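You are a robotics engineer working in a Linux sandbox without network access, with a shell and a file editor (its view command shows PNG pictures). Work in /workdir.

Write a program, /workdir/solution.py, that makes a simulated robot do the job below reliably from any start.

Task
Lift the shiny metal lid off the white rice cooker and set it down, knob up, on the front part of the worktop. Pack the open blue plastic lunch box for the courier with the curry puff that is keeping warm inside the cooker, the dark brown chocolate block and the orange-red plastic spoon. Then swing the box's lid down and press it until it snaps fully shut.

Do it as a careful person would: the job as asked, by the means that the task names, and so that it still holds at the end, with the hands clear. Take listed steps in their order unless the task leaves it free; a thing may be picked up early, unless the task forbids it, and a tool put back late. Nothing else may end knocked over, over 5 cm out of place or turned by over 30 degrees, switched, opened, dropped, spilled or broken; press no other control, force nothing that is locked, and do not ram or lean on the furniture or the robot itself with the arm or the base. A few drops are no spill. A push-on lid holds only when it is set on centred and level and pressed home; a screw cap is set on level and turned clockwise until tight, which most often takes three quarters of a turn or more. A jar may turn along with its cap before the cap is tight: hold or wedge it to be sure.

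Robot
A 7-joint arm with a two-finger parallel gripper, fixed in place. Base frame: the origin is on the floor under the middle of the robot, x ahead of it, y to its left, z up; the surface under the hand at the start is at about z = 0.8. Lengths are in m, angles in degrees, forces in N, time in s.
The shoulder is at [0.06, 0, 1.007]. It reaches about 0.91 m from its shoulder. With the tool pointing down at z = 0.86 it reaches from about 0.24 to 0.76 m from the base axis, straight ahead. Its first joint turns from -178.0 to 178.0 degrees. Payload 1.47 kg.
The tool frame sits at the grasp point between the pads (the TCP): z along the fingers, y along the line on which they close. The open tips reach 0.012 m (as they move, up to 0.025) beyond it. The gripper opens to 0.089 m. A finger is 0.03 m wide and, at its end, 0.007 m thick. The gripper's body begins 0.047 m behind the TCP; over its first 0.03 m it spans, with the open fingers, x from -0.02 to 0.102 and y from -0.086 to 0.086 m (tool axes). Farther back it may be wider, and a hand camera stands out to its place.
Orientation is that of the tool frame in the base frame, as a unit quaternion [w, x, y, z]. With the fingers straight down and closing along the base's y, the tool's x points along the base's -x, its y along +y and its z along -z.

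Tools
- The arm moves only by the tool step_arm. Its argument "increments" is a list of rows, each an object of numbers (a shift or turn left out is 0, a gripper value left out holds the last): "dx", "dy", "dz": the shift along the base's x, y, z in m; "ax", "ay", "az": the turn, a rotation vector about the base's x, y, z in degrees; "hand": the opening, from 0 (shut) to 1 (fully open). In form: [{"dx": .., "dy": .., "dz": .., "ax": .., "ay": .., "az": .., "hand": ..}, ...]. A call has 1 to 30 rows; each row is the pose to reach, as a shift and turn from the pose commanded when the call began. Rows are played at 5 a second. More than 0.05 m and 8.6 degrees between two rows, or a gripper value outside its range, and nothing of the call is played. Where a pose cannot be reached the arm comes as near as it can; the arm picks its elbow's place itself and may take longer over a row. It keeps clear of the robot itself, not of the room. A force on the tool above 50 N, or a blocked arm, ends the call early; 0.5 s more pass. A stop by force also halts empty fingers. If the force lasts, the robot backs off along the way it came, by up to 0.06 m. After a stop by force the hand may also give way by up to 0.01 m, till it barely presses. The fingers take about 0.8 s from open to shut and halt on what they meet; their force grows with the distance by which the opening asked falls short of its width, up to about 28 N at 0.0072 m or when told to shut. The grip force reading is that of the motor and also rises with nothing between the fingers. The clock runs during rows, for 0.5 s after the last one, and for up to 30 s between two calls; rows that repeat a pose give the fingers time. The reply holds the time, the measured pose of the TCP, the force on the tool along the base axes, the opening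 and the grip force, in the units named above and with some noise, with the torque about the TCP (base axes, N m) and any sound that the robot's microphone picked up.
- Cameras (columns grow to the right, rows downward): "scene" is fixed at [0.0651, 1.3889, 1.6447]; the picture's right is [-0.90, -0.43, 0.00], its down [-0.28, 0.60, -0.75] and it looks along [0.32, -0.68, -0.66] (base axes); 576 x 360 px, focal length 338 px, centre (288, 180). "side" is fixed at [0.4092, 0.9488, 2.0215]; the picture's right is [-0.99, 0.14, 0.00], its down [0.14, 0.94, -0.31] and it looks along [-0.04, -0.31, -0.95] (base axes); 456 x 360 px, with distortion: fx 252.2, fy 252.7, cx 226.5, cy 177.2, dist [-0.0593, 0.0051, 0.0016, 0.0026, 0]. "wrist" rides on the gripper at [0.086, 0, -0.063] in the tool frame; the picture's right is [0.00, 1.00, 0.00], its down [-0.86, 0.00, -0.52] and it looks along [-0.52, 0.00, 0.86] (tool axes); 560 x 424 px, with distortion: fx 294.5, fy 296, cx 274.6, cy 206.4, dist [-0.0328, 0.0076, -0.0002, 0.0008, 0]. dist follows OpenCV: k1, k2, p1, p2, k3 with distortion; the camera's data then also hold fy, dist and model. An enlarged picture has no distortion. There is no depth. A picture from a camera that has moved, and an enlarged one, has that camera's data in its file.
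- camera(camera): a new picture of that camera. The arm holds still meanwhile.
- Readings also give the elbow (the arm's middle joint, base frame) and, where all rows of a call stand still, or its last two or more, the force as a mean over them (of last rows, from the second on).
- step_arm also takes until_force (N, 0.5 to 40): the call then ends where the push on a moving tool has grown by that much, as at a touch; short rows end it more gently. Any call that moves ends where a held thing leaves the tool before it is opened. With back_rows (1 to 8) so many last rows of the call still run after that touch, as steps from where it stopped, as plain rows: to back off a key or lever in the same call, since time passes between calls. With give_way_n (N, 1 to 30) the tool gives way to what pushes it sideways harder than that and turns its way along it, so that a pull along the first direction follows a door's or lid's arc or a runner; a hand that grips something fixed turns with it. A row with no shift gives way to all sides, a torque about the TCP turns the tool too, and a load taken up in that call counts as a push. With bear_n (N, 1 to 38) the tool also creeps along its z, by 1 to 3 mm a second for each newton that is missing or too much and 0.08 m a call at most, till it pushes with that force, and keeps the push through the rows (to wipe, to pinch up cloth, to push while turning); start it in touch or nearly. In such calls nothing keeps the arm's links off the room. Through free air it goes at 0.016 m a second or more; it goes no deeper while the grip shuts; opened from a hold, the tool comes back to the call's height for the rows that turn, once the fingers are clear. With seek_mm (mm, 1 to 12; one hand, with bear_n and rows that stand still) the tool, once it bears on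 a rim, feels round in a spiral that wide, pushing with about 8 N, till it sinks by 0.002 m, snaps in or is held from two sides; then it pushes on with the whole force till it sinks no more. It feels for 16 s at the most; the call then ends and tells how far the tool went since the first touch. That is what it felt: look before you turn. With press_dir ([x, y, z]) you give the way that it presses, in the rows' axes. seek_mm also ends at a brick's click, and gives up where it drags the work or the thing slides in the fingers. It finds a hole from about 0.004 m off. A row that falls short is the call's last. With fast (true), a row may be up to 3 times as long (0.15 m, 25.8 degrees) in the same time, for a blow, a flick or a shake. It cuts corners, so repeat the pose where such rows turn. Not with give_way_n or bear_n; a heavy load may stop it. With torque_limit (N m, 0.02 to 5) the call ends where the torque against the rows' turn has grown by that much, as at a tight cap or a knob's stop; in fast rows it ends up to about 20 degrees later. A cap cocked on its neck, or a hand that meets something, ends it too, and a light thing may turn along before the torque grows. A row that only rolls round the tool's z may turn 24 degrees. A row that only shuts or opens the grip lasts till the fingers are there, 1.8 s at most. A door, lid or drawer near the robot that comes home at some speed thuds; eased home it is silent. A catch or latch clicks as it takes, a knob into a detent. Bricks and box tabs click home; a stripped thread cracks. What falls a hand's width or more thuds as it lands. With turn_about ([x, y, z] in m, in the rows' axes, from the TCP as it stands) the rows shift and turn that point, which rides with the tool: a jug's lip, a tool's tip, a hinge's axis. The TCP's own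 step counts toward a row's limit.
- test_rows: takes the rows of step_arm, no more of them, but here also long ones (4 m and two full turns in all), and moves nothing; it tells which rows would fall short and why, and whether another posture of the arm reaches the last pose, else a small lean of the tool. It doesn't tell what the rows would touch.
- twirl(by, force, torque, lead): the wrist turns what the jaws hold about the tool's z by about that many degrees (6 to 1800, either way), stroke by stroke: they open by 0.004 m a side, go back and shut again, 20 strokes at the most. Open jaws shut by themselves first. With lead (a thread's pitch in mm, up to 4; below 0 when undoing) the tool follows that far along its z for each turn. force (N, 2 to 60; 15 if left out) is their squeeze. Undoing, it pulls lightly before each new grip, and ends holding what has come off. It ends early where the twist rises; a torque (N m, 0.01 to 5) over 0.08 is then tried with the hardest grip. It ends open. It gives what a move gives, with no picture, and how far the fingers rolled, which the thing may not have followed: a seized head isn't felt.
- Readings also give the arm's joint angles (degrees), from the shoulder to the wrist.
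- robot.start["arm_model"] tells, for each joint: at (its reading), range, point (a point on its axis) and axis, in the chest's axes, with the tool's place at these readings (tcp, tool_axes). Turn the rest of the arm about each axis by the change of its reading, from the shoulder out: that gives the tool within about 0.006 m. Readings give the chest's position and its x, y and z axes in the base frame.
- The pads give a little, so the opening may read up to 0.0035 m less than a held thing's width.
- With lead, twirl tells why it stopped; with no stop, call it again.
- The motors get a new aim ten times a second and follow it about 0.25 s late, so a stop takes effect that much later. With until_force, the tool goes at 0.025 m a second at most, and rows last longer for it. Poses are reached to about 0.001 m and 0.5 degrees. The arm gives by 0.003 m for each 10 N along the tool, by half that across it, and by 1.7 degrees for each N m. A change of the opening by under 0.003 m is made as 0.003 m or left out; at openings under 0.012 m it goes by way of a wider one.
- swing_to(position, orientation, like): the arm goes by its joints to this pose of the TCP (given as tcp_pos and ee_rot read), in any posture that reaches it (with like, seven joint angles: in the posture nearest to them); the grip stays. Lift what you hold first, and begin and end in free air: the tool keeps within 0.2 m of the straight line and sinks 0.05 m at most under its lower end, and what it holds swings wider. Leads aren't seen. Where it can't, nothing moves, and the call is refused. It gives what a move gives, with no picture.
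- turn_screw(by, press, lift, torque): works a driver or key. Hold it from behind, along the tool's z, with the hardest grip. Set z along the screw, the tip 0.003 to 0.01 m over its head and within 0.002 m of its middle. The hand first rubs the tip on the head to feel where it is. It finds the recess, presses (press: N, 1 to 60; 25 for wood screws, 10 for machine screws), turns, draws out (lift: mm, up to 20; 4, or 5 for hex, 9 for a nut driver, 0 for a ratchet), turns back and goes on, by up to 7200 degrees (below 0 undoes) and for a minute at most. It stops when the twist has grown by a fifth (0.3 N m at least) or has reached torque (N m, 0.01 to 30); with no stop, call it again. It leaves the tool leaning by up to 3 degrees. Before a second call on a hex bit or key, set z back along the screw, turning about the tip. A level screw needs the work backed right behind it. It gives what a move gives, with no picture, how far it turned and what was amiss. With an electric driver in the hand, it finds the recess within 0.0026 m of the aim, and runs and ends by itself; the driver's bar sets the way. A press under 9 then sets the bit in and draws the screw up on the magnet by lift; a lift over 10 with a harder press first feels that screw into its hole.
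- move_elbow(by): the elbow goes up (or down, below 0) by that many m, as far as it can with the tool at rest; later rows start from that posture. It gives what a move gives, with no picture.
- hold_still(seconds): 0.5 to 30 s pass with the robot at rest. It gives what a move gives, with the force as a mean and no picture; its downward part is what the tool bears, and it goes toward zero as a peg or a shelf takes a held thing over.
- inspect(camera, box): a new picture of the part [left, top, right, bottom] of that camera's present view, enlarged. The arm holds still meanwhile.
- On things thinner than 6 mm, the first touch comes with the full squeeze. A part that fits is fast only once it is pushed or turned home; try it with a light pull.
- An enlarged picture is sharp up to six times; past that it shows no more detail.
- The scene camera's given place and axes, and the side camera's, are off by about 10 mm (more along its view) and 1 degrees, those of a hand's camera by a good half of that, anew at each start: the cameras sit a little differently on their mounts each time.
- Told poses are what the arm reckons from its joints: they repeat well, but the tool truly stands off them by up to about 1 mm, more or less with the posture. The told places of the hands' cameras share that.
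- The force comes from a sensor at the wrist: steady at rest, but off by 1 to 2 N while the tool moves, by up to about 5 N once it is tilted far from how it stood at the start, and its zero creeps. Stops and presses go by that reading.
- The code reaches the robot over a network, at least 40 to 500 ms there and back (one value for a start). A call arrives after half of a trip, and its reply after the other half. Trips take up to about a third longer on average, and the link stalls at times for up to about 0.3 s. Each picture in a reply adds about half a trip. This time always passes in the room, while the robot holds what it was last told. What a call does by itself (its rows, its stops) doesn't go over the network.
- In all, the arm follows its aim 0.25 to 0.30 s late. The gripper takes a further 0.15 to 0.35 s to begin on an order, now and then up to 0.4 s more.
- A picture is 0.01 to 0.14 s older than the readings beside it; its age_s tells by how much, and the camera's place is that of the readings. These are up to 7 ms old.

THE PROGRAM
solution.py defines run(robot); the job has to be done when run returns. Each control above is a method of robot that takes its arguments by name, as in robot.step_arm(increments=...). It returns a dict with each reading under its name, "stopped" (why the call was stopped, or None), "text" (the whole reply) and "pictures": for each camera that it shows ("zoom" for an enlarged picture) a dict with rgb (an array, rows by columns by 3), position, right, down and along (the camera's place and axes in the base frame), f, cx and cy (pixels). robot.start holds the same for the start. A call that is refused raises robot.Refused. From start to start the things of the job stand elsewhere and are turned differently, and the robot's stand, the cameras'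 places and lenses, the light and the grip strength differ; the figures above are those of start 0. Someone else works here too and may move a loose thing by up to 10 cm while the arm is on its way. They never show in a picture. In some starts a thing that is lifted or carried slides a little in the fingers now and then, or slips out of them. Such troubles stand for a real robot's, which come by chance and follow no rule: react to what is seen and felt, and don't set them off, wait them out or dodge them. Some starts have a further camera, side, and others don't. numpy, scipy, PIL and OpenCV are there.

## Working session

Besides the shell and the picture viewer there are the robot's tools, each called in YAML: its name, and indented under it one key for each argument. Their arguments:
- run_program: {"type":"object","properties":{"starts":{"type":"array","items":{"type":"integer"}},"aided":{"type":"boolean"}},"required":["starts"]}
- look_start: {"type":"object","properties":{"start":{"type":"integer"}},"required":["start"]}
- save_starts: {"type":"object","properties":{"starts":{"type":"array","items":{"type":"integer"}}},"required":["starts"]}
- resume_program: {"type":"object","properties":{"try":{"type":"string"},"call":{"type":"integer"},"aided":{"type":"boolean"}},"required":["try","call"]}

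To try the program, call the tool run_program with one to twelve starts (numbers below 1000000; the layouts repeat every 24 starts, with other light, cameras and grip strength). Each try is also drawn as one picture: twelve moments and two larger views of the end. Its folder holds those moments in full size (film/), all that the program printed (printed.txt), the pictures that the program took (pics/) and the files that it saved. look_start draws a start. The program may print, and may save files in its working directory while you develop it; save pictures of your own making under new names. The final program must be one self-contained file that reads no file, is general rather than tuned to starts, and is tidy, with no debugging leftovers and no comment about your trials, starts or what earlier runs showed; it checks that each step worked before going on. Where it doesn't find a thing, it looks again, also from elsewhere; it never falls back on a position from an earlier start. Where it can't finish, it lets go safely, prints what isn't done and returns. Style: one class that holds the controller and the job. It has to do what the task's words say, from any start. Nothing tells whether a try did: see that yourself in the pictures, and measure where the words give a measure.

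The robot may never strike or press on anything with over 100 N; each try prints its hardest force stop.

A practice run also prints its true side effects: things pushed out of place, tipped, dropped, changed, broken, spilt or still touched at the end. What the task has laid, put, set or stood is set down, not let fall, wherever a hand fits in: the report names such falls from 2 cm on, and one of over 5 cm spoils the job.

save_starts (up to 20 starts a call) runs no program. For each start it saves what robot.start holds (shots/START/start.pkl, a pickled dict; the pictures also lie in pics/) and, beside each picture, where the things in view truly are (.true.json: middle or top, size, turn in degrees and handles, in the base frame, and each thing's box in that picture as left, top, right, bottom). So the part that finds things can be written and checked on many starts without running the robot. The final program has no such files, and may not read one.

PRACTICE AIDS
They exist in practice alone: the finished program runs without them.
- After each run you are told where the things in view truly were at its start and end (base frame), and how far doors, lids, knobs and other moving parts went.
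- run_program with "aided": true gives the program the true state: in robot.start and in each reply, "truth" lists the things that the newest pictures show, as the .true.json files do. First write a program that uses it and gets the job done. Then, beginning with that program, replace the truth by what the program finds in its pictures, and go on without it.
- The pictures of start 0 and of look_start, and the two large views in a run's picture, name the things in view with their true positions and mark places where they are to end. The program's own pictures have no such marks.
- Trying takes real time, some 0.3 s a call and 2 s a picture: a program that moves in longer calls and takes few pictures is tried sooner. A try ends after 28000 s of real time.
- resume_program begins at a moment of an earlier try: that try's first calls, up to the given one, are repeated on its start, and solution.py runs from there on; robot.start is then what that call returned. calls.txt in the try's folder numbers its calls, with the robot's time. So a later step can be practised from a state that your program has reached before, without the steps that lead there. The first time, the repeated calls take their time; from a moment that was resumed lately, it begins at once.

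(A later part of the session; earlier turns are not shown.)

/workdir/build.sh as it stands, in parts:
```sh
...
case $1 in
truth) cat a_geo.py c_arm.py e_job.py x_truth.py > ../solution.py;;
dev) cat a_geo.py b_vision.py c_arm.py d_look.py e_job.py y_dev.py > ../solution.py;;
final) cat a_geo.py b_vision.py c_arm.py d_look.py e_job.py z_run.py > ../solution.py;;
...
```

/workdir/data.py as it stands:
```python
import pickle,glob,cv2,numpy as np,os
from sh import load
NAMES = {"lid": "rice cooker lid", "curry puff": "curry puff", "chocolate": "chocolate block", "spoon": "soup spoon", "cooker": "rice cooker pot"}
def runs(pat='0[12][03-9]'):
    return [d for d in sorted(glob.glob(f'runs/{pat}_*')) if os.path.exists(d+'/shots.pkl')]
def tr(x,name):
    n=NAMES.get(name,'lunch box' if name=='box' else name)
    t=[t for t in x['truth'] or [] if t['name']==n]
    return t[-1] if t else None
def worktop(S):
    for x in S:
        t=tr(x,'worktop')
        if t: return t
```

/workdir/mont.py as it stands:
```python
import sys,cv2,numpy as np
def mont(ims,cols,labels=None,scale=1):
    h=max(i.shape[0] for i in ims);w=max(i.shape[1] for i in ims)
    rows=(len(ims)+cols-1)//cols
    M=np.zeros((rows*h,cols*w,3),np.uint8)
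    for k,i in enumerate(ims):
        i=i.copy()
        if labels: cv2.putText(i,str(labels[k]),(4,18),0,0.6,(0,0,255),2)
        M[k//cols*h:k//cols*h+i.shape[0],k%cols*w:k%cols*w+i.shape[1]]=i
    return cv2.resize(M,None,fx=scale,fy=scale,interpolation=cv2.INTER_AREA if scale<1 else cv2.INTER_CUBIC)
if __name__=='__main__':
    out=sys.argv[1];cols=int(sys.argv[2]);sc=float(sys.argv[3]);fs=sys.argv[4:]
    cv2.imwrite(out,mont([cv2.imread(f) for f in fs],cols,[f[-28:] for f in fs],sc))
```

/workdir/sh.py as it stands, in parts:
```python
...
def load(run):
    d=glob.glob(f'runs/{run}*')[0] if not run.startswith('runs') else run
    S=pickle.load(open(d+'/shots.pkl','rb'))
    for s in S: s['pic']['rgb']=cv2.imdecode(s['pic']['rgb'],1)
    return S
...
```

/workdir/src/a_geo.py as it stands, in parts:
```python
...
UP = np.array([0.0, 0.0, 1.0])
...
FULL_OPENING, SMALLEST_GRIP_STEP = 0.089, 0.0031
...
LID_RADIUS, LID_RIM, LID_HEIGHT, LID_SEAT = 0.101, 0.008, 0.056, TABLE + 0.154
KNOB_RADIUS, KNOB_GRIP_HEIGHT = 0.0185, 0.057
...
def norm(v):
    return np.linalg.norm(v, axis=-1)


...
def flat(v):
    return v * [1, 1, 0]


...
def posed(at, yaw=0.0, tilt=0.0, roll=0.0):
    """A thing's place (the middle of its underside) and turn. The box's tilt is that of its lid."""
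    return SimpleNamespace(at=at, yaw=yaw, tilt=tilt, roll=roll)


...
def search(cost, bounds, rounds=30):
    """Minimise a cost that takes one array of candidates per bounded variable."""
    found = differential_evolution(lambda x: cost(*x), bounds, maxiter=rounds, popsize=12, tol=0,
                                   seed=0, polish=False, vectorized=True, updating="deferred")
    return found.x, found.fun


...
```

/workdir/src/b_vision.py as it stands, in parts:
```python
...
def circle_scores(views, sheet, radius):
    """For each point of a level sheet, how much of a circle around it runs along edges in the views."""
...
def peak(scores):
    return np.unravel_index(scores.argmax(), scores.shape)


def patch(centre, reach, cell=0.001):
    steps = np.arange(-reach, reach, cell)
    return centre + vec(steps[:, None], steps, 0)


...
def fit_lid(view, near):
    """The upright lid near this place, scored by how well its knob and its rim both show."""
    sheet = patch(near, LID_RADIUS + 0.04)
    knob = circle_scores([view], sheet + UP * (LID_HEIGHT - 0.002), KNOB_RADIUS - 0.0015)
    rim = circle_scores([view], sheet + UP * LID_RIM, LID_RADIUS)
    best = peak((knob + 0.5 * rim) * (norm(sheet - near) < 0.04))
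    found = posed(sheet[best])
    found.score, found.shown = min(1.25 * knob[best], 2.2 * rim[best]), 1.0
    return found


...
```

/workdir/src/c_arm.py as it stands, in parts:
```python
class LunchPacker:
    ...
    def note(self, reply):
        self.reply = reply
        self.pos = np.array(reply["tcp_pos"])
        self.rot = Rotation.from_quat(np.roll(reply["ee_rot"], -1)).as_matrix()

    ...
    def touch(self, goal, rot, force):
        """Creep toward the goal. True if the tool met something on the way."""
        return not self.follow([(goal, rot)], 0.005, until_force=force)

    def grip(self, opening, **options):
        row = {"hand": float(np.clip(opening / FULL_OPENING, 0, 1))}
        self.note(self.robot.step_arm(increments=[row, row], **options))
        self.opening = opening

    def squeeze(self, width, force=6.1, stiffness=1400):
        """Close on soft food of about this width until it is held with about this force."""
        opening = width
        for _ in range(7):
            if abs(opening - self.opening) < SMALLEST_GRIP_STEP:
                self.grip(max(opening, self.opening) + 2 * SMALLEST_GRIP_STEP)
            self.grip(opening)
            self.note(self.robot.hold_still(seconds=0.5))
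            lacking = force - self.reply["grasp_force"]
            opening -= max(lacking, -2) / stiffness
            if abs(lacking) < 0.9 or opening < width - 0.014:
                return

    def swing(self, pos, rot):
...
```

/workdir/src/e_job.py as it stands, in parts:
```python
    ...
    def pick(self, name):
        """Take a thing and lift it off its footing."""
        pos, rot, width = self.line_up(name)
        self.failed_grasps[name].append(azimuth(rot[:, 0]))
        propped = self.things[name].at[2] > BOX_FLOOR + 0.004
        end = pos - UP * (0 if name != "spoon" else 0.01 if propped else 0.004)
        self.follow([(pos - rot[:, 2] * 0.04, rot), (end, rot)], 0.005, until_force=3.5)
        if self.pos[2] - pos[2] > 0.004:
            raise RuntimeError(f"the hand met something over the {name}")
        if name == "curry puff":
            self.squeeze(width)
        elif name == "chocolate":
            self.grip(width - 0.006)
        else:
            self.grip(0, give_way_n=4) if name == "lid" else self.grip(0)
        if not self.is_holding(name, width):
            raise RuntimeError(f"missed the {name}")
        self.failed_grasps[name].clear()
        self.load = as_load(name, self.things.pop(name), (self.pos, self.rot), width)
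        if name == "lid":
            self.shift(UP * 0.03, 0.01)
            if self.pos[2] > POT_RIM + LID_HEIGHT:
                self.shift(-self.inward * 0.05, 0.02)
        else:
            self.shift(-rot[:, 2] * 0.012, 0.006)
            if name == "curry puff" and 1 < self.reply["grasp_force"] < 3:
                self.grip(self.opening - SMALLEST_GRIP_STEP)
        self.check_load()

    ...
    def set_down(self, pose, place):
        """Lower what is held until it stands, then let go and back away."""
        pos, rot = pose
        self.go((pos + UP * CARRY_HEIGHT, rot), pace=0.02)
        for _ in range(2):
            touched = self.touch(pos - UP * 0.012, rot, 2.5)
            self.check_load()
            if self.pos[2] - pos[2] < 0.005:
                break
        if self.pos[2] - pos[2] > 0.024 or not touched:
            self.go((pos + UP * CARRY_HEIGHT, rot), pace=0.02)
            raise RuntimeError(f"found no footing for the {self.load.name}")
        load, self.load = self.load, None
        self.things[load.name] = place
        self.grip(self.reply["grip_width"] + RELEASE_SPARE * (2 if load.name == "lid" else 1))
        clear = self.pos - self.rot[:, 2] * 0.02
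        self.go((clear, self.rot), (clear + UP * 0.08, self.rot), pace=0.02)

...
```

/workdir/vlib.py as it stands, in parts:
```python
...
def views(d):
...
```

View /workdir/v/a.png

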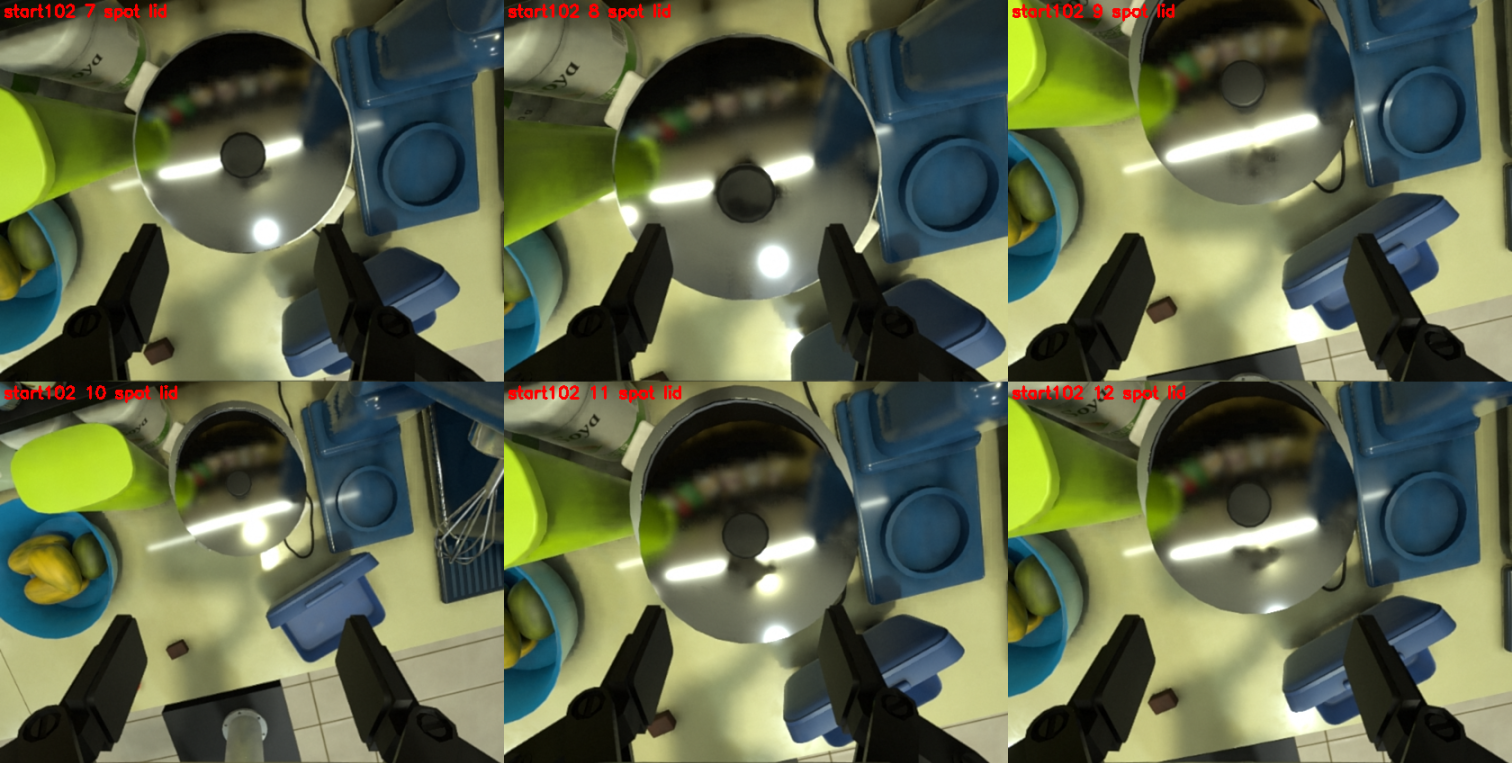

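```bash
cd /workdir && cat > t_sq.py <<'EOF'
import glob,re,sys
for d in sorted(sum([glob.glob(f'runs/{p}*') for p in sys.argv[1:]],[])):
    L=open(d+'/log.txt').read().split('\n'); i=0
    while i<len(L):
        if L[i].startswith('SEEN curry puff') and i+4<len(L) and all(l.startswith('  t') for l in L[i+1:i+4]):
            seq=[];j=i+1
            while j<len(L) and L[j].startswith('  t'):
                m=re.search(r'\[(.*?)\] F.* w (\S+) (\S+)',L[j]); z=float(m.group(1).split(',')[2]); seq.append((z,float(m.group(2))*1000,float(m.group(3)))); j+=1
            if seq[1][1]<46:
                k=j
                last=''
                while k<len(L) and not L[k].startswith('BOX'): k+=1
                if k+1<len(L):
                    m=re.search(r' w (\S+) (\S+)',L[k+1]); last=m and f'| {float(m.group(1))*1000:.1f}/{m.group(2)}'
                print(d[5:].replace('_start',':'),' '.join(f'{w:.1f}/{f:.1f}' for z,w,f in seq[1:]),last)
            i=j
        else: i+=1
EOF
python3 t_sq.py 021 022 024 025 | cut -c1-230
```

```text
021:1 42.5/1.0 42.5/0.9 40.7/7.0 40.7/6.8 40.7/6.9 | 40.7/6.7
021:2 44.0/4.0 44.0/4.4 44.0/4.4 43.2/7.9 43.2/7.9 45.1/0.0 43.5/4.0 43.5/4.5 45.1/0.0 43.2/5.8 43.2/5.5 42.4/3.6 | 42.1/3.2
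021:3 42.4/1.0 42.4/1.1 40.4/6.5 40.4/6.8 40.4/6.1 | 40.4/6.3
022:0 43.5/3.4 43.5/3.1 48.1/0.1 42.3/4.2 42.3/4.6 45.5/0.0 41.2/7.2 41.2/6.6 41.2/6.7 | 40.3/5.5
022:10 42.4/1.1 42.4/0.9 41.2/5.1 41.2/5.4 41.2/5.2 | 41.2/5.1
022:11 42.4/0.9 42.4/1.3 41.3/6.8 41.3/6.9 41.3/6.5 | 40.4/5.4
022:12 42.9/1.9 42.9/1.7 41.7/6.2 41.7/5.8 41.7/6.0 | 41.7/5.9
022:13 42.4/1.0 42.4/1.5 40.8/6.7 40.8/6.8 40.8/6.7 | 40.8/6.3
022:3 42.4/1.2 42.4/0.8 40.8/6.6 40.8/6.5 40.8/5.8 | 40.8/6.0
022:4 42.4/1.2 42.4/1.1 41.3/7.3 41.3/7.1 45.1/0.0 41.3/6.8 41.3/7.0 45.6/0.1 41.6/4.8 41.6/4.8 46.1/0.2 41.3/5.9 41.3/6.5 41.3/6.7 | 41.3/6.5
022:5 42.5/1.6 42.5/2.4 48.5/0.0 41.5/5.8 41.5/6.5 41.5/6.0 | 40.5/4.4
022:6 42.8/2.5 42.8/2.4 47.5/0.0 41.9/5.0 41.9/5.2 41.9/5.0 | 39.6/6.4
022:6 41.9/0.7 41.9/0.2 39.6/5.9 39.6/6.1 39.6/5.6 | 39.6/6.4
022:7 42.4/0.9 42.4/0.9 40.7/5.9 40.7/6.0 40.7/5.7 | 40.7/5.7
022:8 42.8/0.9 42.8/1.3 41.2/5.0 41.2/4.8 44.4/0.1 40.8/6.3 40.8/6.0 40.8/5.8 | 40.8/6.4
022:9 42.3/0.6 42.3/1.1 40.3/5.8 40.3/6.1 40.3/6.2 | 40.3/5.6
024:10 42.4/0.8 42.4/1.2 40.8/5.7 40.8/5.0 44.4/0.0 40.8/6.7 40.8/6.2 40.8/7.0 | 40.8/6.2
024:14 42.4/0.9 42.4/0.9 40.8/8.1 40.8/8.0 45.9/0.1 41.3/4.4 41.3/4.4 45.6/0.1 40.8/7.0 40.8/6.9 40.8/7.1 | 40.8/6.9
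024:16 42.9/1.9 42.9/2.0 47.6/0.1 41.5/6.5 41.5/7.1 46.1/0.1 42.0/4.0 42.0/4.1 45.5/0.1 41.2/8.3 41.2/8.7 46.4/0.1 42.0/5.5 42.0/5.5 42.0/5.7 | 42.0/5.7
024:17 42.3/0.4 42.3/0.9 40.9/5.3 40.9/5.2 40.9/5.4 | 40.9/5.2
024:18 43.2/2.9 43.2/2.7 48.1/0.0 42.5/4.6 42.5/4.7 45.5/0.1 40.9/5.4 40.9/4.8 44.5/0.1 40.3/7.1 40.3/6.4 40.3/7.0 | 40.3/7.1
024:19 42.2/0.8 42.2/1.8 48.0/0.1 41.3/6.1 41.3/6.1 41.3/5.8 | 41.3/5.9
024:20 42.5/1.0 42.5/1.1 41.3/5.5 41.3/5.4 41.3/5.6 | 41.3/5.3
024:21 42.2/1.8 42.2/1.2 40.9/7.3 40.9/7.2 45.2/0.0 41.3/4.1 41.3/4.4 45.9/0.0 40.9/6.2 40.9/6.4 40.9/7.0 | 40.9/6.5
024:22 43.7/4.0 43.7/4.2 48.4/0.0 42.4/4.5 42.4/4.1 47.3/0.1 42.0/6.0 42.0/5.9 42.0/6.2 | 42.0/6.0
024:23 42.4/3.7 42.4/3.5 48.0/0.1 42.0/6.7 42.0/6.7 42.0/6.8 | 42.0/6.7
025:100 42.6/1.4 42.6/1.7 41.0/5.2 40.7/7.2 46.0/0.0 39.1/22.9 39.5/0.1 37.6/7.1 37.6/7.0 41.4/0.1 38.0/5.0 38.0/4.8 42.6/0.1 37.2/8.3 37.2/8.8 42.6/0.0 38.0/3.0 34.6/17.9 36.1/1.4 31.2/0.1 | 33.4/1.0
025:101 42.4/1.1 42.4/1.4 40.8/6.8 40.8/6.3 40.8/6.8 | 40.8/7.4
025:103 42.4/0.9 42.4/1.4 40.7/4.9 40.7/4.8 44.3/0.0 40.7/6.5 40.7/6.5 40.7/6.1 | 40.7/6.5
025:106 42.3/0.6 42.3/0.5 40.9/6.7 40.9/7.2 44.8/0.1 41.3/4.8 41.3/5.1 44.4/0.0 40.9/7.0 40.9/6.7 40.9/6.8 | 40.9/6.5
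025:107 43.1/2.3 43.1/2.7 48.0/0.1 42.5/5.5 42.5/5.4 42.5/5.6 | 42.5/4.9
025:111 42.9/1.8 42.9/1.4 41.0/4.3 40.6/6.3 40.6/6.4 | 40.6/6.0
025:118 42.6/1.7 42.6/1.3 40.7/6.8 40.7/7.0 45.2/0.0 41.0/6.6 41.0/5.8 41.0/6.1 | 40.3/5.0
025:96 43.7/3.0 43.7/3.0 47.9/0.0 42.8/6.6 42.8/6.4 42.3/5.8 | 42.3/5.7
025:97 42.8/2.3 42.8/1.7 41.5/5.3 41.5/5.2 41.5/5.8 | 41.5/5.7
025:98 42.8/1.6 42.8/1.4 41.2/5.7 41.2/5.6 40.8/5.4 | 40.8/5.6
025:99 42.5/1.4 42.5/1.6 41.2/5.8 41.2/6.1 41.2/5.5 | 40.3/4.6
```

```bash
cd /workdir && cat vlib.py && cat > t_lid.py <<'EOF'
import sys,glob,pickle,numpy as np, solution as S, vlib
from scipy import ndimage
def fits(view,near):
    out=[]
    for rise in np.arange(-3,16,3)/1000:
        sheet=S.patch(near+S.UP*rise,S.LID_RADIUS+0.04)
        knob=S.circle_scores([view],sheet+S.UP*(S.LID_HEIGHT-0.002),S.KNOB_RADIUS-0.0015)
        rim=ndimage.maximum_filter(S.circle_scores([view],sheet+S.UP*S.LID_RIM,S.LID_RADIUS),7)
        b=S.peak((knob+0.5*rim)*(S.norm(sheet-near)<0.04))
        out.append(f'{knob[b]:.2f}/{rim[b]:.2f}')
    return ' '.join(out)
for d in sys.argv[1:]:
    d='runs/'+d
    sh=pickle.load(open(d+'/shots.pkl','rb'))
    V=vlib.views(d)
    n=0
    for i,s in enumerate(sh):
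        if s['tag']=='spot lid':
            t=sh[min(i+1,len(sh)-1)]['things'].get('lid')
            if t is None: t=sh[i+2]['things'].get('lid')
            print(d[5:],i,round(t[0][2],3),fits(V[i] if not isinstance(V[i],tuple) else V[i][-1],t[0])); n+=1
            if n>6: break
EOF
```

```text
import data,cv2,numpy as np,sys,pickle,time
from mont import mont
exec(''.join(open(f'src/{n}.py').read() for n in('a_geo','b_vision','c_arm','d_look','e_job')))
def bare():
    l=LunchPacker.__new__(LunchPacker); l.shoulder=np.array([0.06,0,1.007]); l.things={}; l.reply={'grip_width':0.089}; l.load=None
    l.mount=[np.zeros(3),np.zeros(3)]; return l
def views(d):
    S=[s for s in data.load(d) if s['cam']=='wrist']
    vs=[make_view(s['pic'],(s['pos'],s['rot'])) for s in S]
    for v,s in zip(vs,S): v.s=s
    sv=[v for v in vs if v.s['tag'] in('survey','start')]
    if len(sv)<3: return None,[]
    l=bare(); l.sv=l.calibrate(sv); l.inward,l.edge=front_edge(l.sv); out=[]
    for v in vs:
        l.reply={'grip_width':v.s['width']}; out.append(l.develop(v))
    c=[true_thing(s,'lid') for s in S if true_thing(s,'lid')] or [posed(s['things']['cooker'][0]) for s in S if 'cooker' in s['things']][-1:]
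    l.things['cooker']=c[0]
    return l,out
def bgr(v): return v.rgb.clip(0,255).astype(np.uint8)[...,::-1].copy()
def true_thing(s,name):
    t=data.tr(s,name)
    if not t: return None
    th=posed(vec(*t.get('centre',t.get('top'))[:2],TABLE if name=='box' else t['foot_top_z'][0]),t['yaw']*DEG,0.0); th.ttilt=t.get('tilt',0)
    if name=='box':
        fl=data.tr(s,'lunch box lid'); th.tilt=fl['now']*DEG if fl else FLAP_OPEN
    return th
def draw(M,v,parts,col):
    m=silhouette(v,parts); M[m&~grown(m,-1)]=col
```

```bash
cd /workdir && sed -i 's/V=vlib.views(d)/V=vlib.views(d)[1]/; s/V\[i\] if not isinstance(V\[i\],tuple) else V\[i\]\[-1\]/V[i]/; s/if t is None: t=sh\[i+2\].*/if t is None: continue/' t_lid.py && python3 t_lid.py 025_start102 025_start100 025_start97 025_start99 024_start10 024_start15 024_start22
```

```text
025_start102 6 0.954 0.84/0.81 0.83/0.88 0.82/0.81 0.82/0.75 0.82/0.68 0.80/0.48 0.75/0.41
025_start102 7 0.954 0.79/0.74 0.80/0.87 0.81/0.84 0.83/0.75 0.81/0.58 0.75/0.48 0.71/0.35
025_start102 10 0.954 0.59/0.56 0.60/0.62 0.61/0.63 0.60/0.62 0.61/0.55 0.61/0.51 0.60/0.52
025_start102 11 0.954 0.75/0.31 0.74/0.38 0.74/0.36 0.73/0.35 0.71/0.39 0.69/0.41 0.64/0.41
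025_start102 12 0.954 0.85/0.38 0.86/0.42 0.86/0.39 0.86/0.38 0.84/0.39 0.81/0.45 0.77/0.51
025_start102 13 0.954 0.64/0.46 0.65/0.54 0.65/0.58 0.65/0.58 0.65/0.56 0.64/0.52 0.63/0.51
025_start102 14 0.954 0.72/0.31 0.71/0.36 0.70/0.37 0.67/0.36 0.66/0.37 0.62/0.41 0.57/0.41
025_start100 6 0.954 0.77/0.82 0.79/0.87 0.80/0.82 0.81/0.77 0.78/0.62 0.74/0.53 0.71/0.39
025_start100 7 0.954 0.79/0.78 0.78/0.87 0.77/0.83 0.73/0.75 0.68/0.57 0.61/0.46 0.56/0.34
025_start100 8 0.8 0.00/0.00 0.00/0.00 0.00/0.00 0.00/0.00 0.00/0.00 0.00/0.00 0.00/0.00
025_start100 9 0.8 0.83/0.52 0.87/0.68 0.89/0.68 0.90/0.51 0.89/0.46 0.87/0.38 0.81/0.31
025_start97 6 0.954 0.86/0.76 0.85/0.87 0.82/0.81 0.79/0.72 0.76/0.63 0.72/0.51 0.70/0.34
025_start97 7 0.954 0.84/0.63 0.85/0.83 0.82/0.81 0.77/0.74 0.73/0.53 0.64/0.47 0.57/0.41
025_start97 8 0.8 0.00/0.00 0.00/0.00 0.00/0.00 0.00/0.00 0.00/0.00 0.00/0.00 0.00/0.00
025_start97 9 0.8 0.80/0.50 0.84/0.74 0.86/0.69 0.87/0.51 0.85/0.42 0.84/0.31 0.80/0.18
025_start99 6 0.954 0.82/0.83 0.80/0.85 0.78/0.77 0.76/0.65 0.73/0.52 0.69/0.38 0.63/0.29
025_start99 7 0.954 0.84/0.72 0.85/0.83 0.86/0.78 0.88/0.61 0.86/0.44 0.81/0.34 0.73/0.20
025_start99 8 0.8 0.00/0.05 0.00/0.02 0.00/0.00 0.00/0.00 0.00/0.00 0.00/0.00 0.00/0.00
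025_start99 9 0.8 0.82/0.60 0.81/0.74 0.82/0.65 0.83/0.46 0.82/0.38 0.79/0.28 0.73/0.22
024_start10 6 0.954 0.82/0.88 0.82/0.90 0.80/0.82 0.77/0.72 0.72/0.54 0.68/0.45 0.59/0.39
024_start10 7 0.954 0.84/0.79 0.83/0.88 0.81/0.80 0.79/0.64 0.74/0.51 0.66/0.45 0.58/0.36
024_start10 8 0.8 0.00/0.00 0.00/0.00 0.00/0.00 0.00/0.00 0.00/0.00 0.00/0.00 0.00/0.00
024_start10 9 0.8 0.88/0.28 0.89/0.39 0.84/0.71 0.87/0.77 0.86/0.64 0.92/0.40 0.88/0.33
024_start10 10 0.8 0.87/0.70 0.89/0.81 0.91/0.84 0.92/0.82 0.93/0.73 0.93/0.59 0.93/0.44
024_start15 6 0.954 0.85/0.81 0.85/0.78 0.84/0.66 0.83/0.51 0.81/0.38 0.76/0.29 0.70/0.19
024_start15 7 0.954 0.80/0.86 0.79/0.80 0.73/0.67 0.67/0.49 0.58/0.41 0.49/0.32 0.41/0.26
024_start15 8 0.8 0.00/0.14 0.00/0.14 0.00/0.14 -0.00/0.14 0.00/0.14 0.00/0.14 -0.00/0.14
024_start15 9 0.8 0.76/0.19 0.75/0.21 0.74/0.28 0.76/0.31 0.81/0.36 0.83/0.44 0.84/0.42
024_start15 10 0.8 0.61/0.45 0.64/0.48 0.68/0.51 0.72/0.52 0.76/0.53 0.78/0.51 0.80/0.47
024_start15 11 0.8 0.69/0.32 0.70/0.33 0.68/0.36 0.69/0.36 0.67/0.48 0.67/0.53 0.66/0.55
024_start15 12 0.8 0.71/0.38 0.67/0.49 0.66/0.58 0.67/0.61 0.67/0.64 0.65/0.63 0.64/0.62
024_start22 6 0.954 0.85/0.83 0.85/0.84 0.84/0.80 0.85/0.70 0.83/0.53 0.79/0.41 0.76/0.31
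024_start22 7 0.954 0.83/0.83 0.81/0.88 0.78/0.79 0.74/0.67 0.68/0.49 0.61/0.39 0.56/0.33
024_start22 8 0.8 0.00/0.00 0.00/0.00 0.00/0.00 0.00/0.00 0.00/0.00 0.00/0.00 0.00/0.00
024_start22 9 0.8 0.89/0.43 0.89/0.51 0.88/0.68 0.87/0.76 0.88/0.51 0.88/0.41 0.87/0.34
```

```bash
cd /workdir && cat > ed.py <<'EOF'
def sub(f,a,b):
    f='/workdir/src/'+f; s=open(f).read(); assert s.count(a)==1,(f,a,s.count(a)); open(f,'w').write(s.replace(a,b))
EOF
python3 - <<'EOF'
from ed import sub
sub('b_vision.py','''    """The upright lid near this place, scored by how well its knob and its rim both show."""
    sheet = patch(near, LID_RADIUS + 0.04)
    knob = circle_scores([view], sheet + UP * (LID_HEIGHT - 0.002), KNOB_RADIUS - 0.0015)
    rim = circle_scores([view], sheet + UP * LID_RIM, LID_RADIUS)
    best = peak((knob + 0.5 * rim) * (norm(sheet - near) < 0.04))
    found = posed(sheet[best])
    found.score, found.shown = min(1.25 * knob[best], 2.2 * rim[best]), 1.0
    return found
''','''    """The lid near this place, knob up and maybe a little propped, scored by how well knob and rim show."""
    options = []
    for rise in (0, 0.006, 0.012):
        sheet = patch(near + UP * rise, LID_RADIUS + 0.04)
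        knob = circle_scores([view], sheet + UP * (LID_HEIGHT - 0.002), KNOB_RADIUS - 0.0015)
        rim = ndimage.maximum_filter(circle_scores([view], sheet + UP * LID_RIM, LID_RADIUS), 7)
        best = peak((knob + 0.5 * rim) * (norm(flat(sheet - near)) < 0.04))
        found = posed(sheet[best])
        found.score, found.shown = min(1.25 * knob[best], 2.2 * rim[best]), 1.0
        options.append((rim[best] - 6 * rise, found))
    return max(options, key=lambda option: option[0])[1]
''')
sub('c_arm.py','''    def squeeze(self, width, force=6.1, stiffness=1400):
        """Close on soft food of about this width until it is held with about this force."""
        opening = width
        for _ in range(7):
            if abs(opening - self.opening) < SMALLEST_GRIP_STEP:
                self.grip(max(opening, self.opening) + 2 * SMALLEST_GRIP_STEP)
            self.grip(opening)
            self.note(self.robot.hold_still(seconds=0.5))
            lacking = force - self.reply["grasp_force"]
            opening -= max(lacking, -2) / stiffness
            if abs(lacking) < 0.9 or opening < width - 0.014:
                return
''','''    def squeeze(self, width, force=6.0, stiffness=1450):
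        """Close on soft food of about this width until it is held with about this force."""
        opening = width
        for _ in range(5):
            if self.opening - opening < 0.8 * SMALLEST_GRIP_STEP:
                self.grip(self.opening + 1.5 * SMALLEST_GRIP_STEP)
            self.grip(min(opening, self.opening - SMALLEST_GRIP_STEP))
            self.note(self.robot.hold_still(seconds=0.5))
            lacking = force - self.reply["grasp_force"]
            opening = self.opening - lacking / stiffness
            if lacking < 1.5 or opening < width - 0.014:
                return
''')
sub('e_job.py','''        if self.pos[2] - pos[2] > 0.004:''','''        if self.pos[2] - pos[2] > (0.012 if name == "lid" else 0.004):''')
sub('e_job.py','''self.touch(pos - UP * 0.012, rot, 2.5)''','''self.touch(pos - UP * 0.02, rot, 2.5)''')
EOF
./build.sh dev; grep -n "grasp\|step_arm\|camera" runs/025_start102/calls.txt | sed -n 12,24p; sed -n 18,30p runs/025_start102/calls.txt
```

```text
18:18 30.5 s step_arm
19:19 30.6 s camera
20:20 33.8 s step_arm
21:21 33.9 s camera
22:22 37.5 s step_arm
23:23 39.9 s step_arm
24:24 41.5 s step_arm
25:25 42.7 s step_arm
27:27 46.0 s step_arm
28:28 48.9 s step_arm
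29:29 48.9 s camera
30:30 51.8 s step_arm
32:32 52.9 s camera
18 30.5 s step_arm
19 30.6 s camera
20 33.8 s step_arm
21 33.9 s camera
22 37.5 s step_arm
23 39.9 s step_arm
24 41.5 s step_arm
25 42.7 s step_arm
26 44.2 s hold_still
27 46.0 s step_arm
28 48.9 s step_arm
29 48.9 s camera
30 51.8 s step_arm
```

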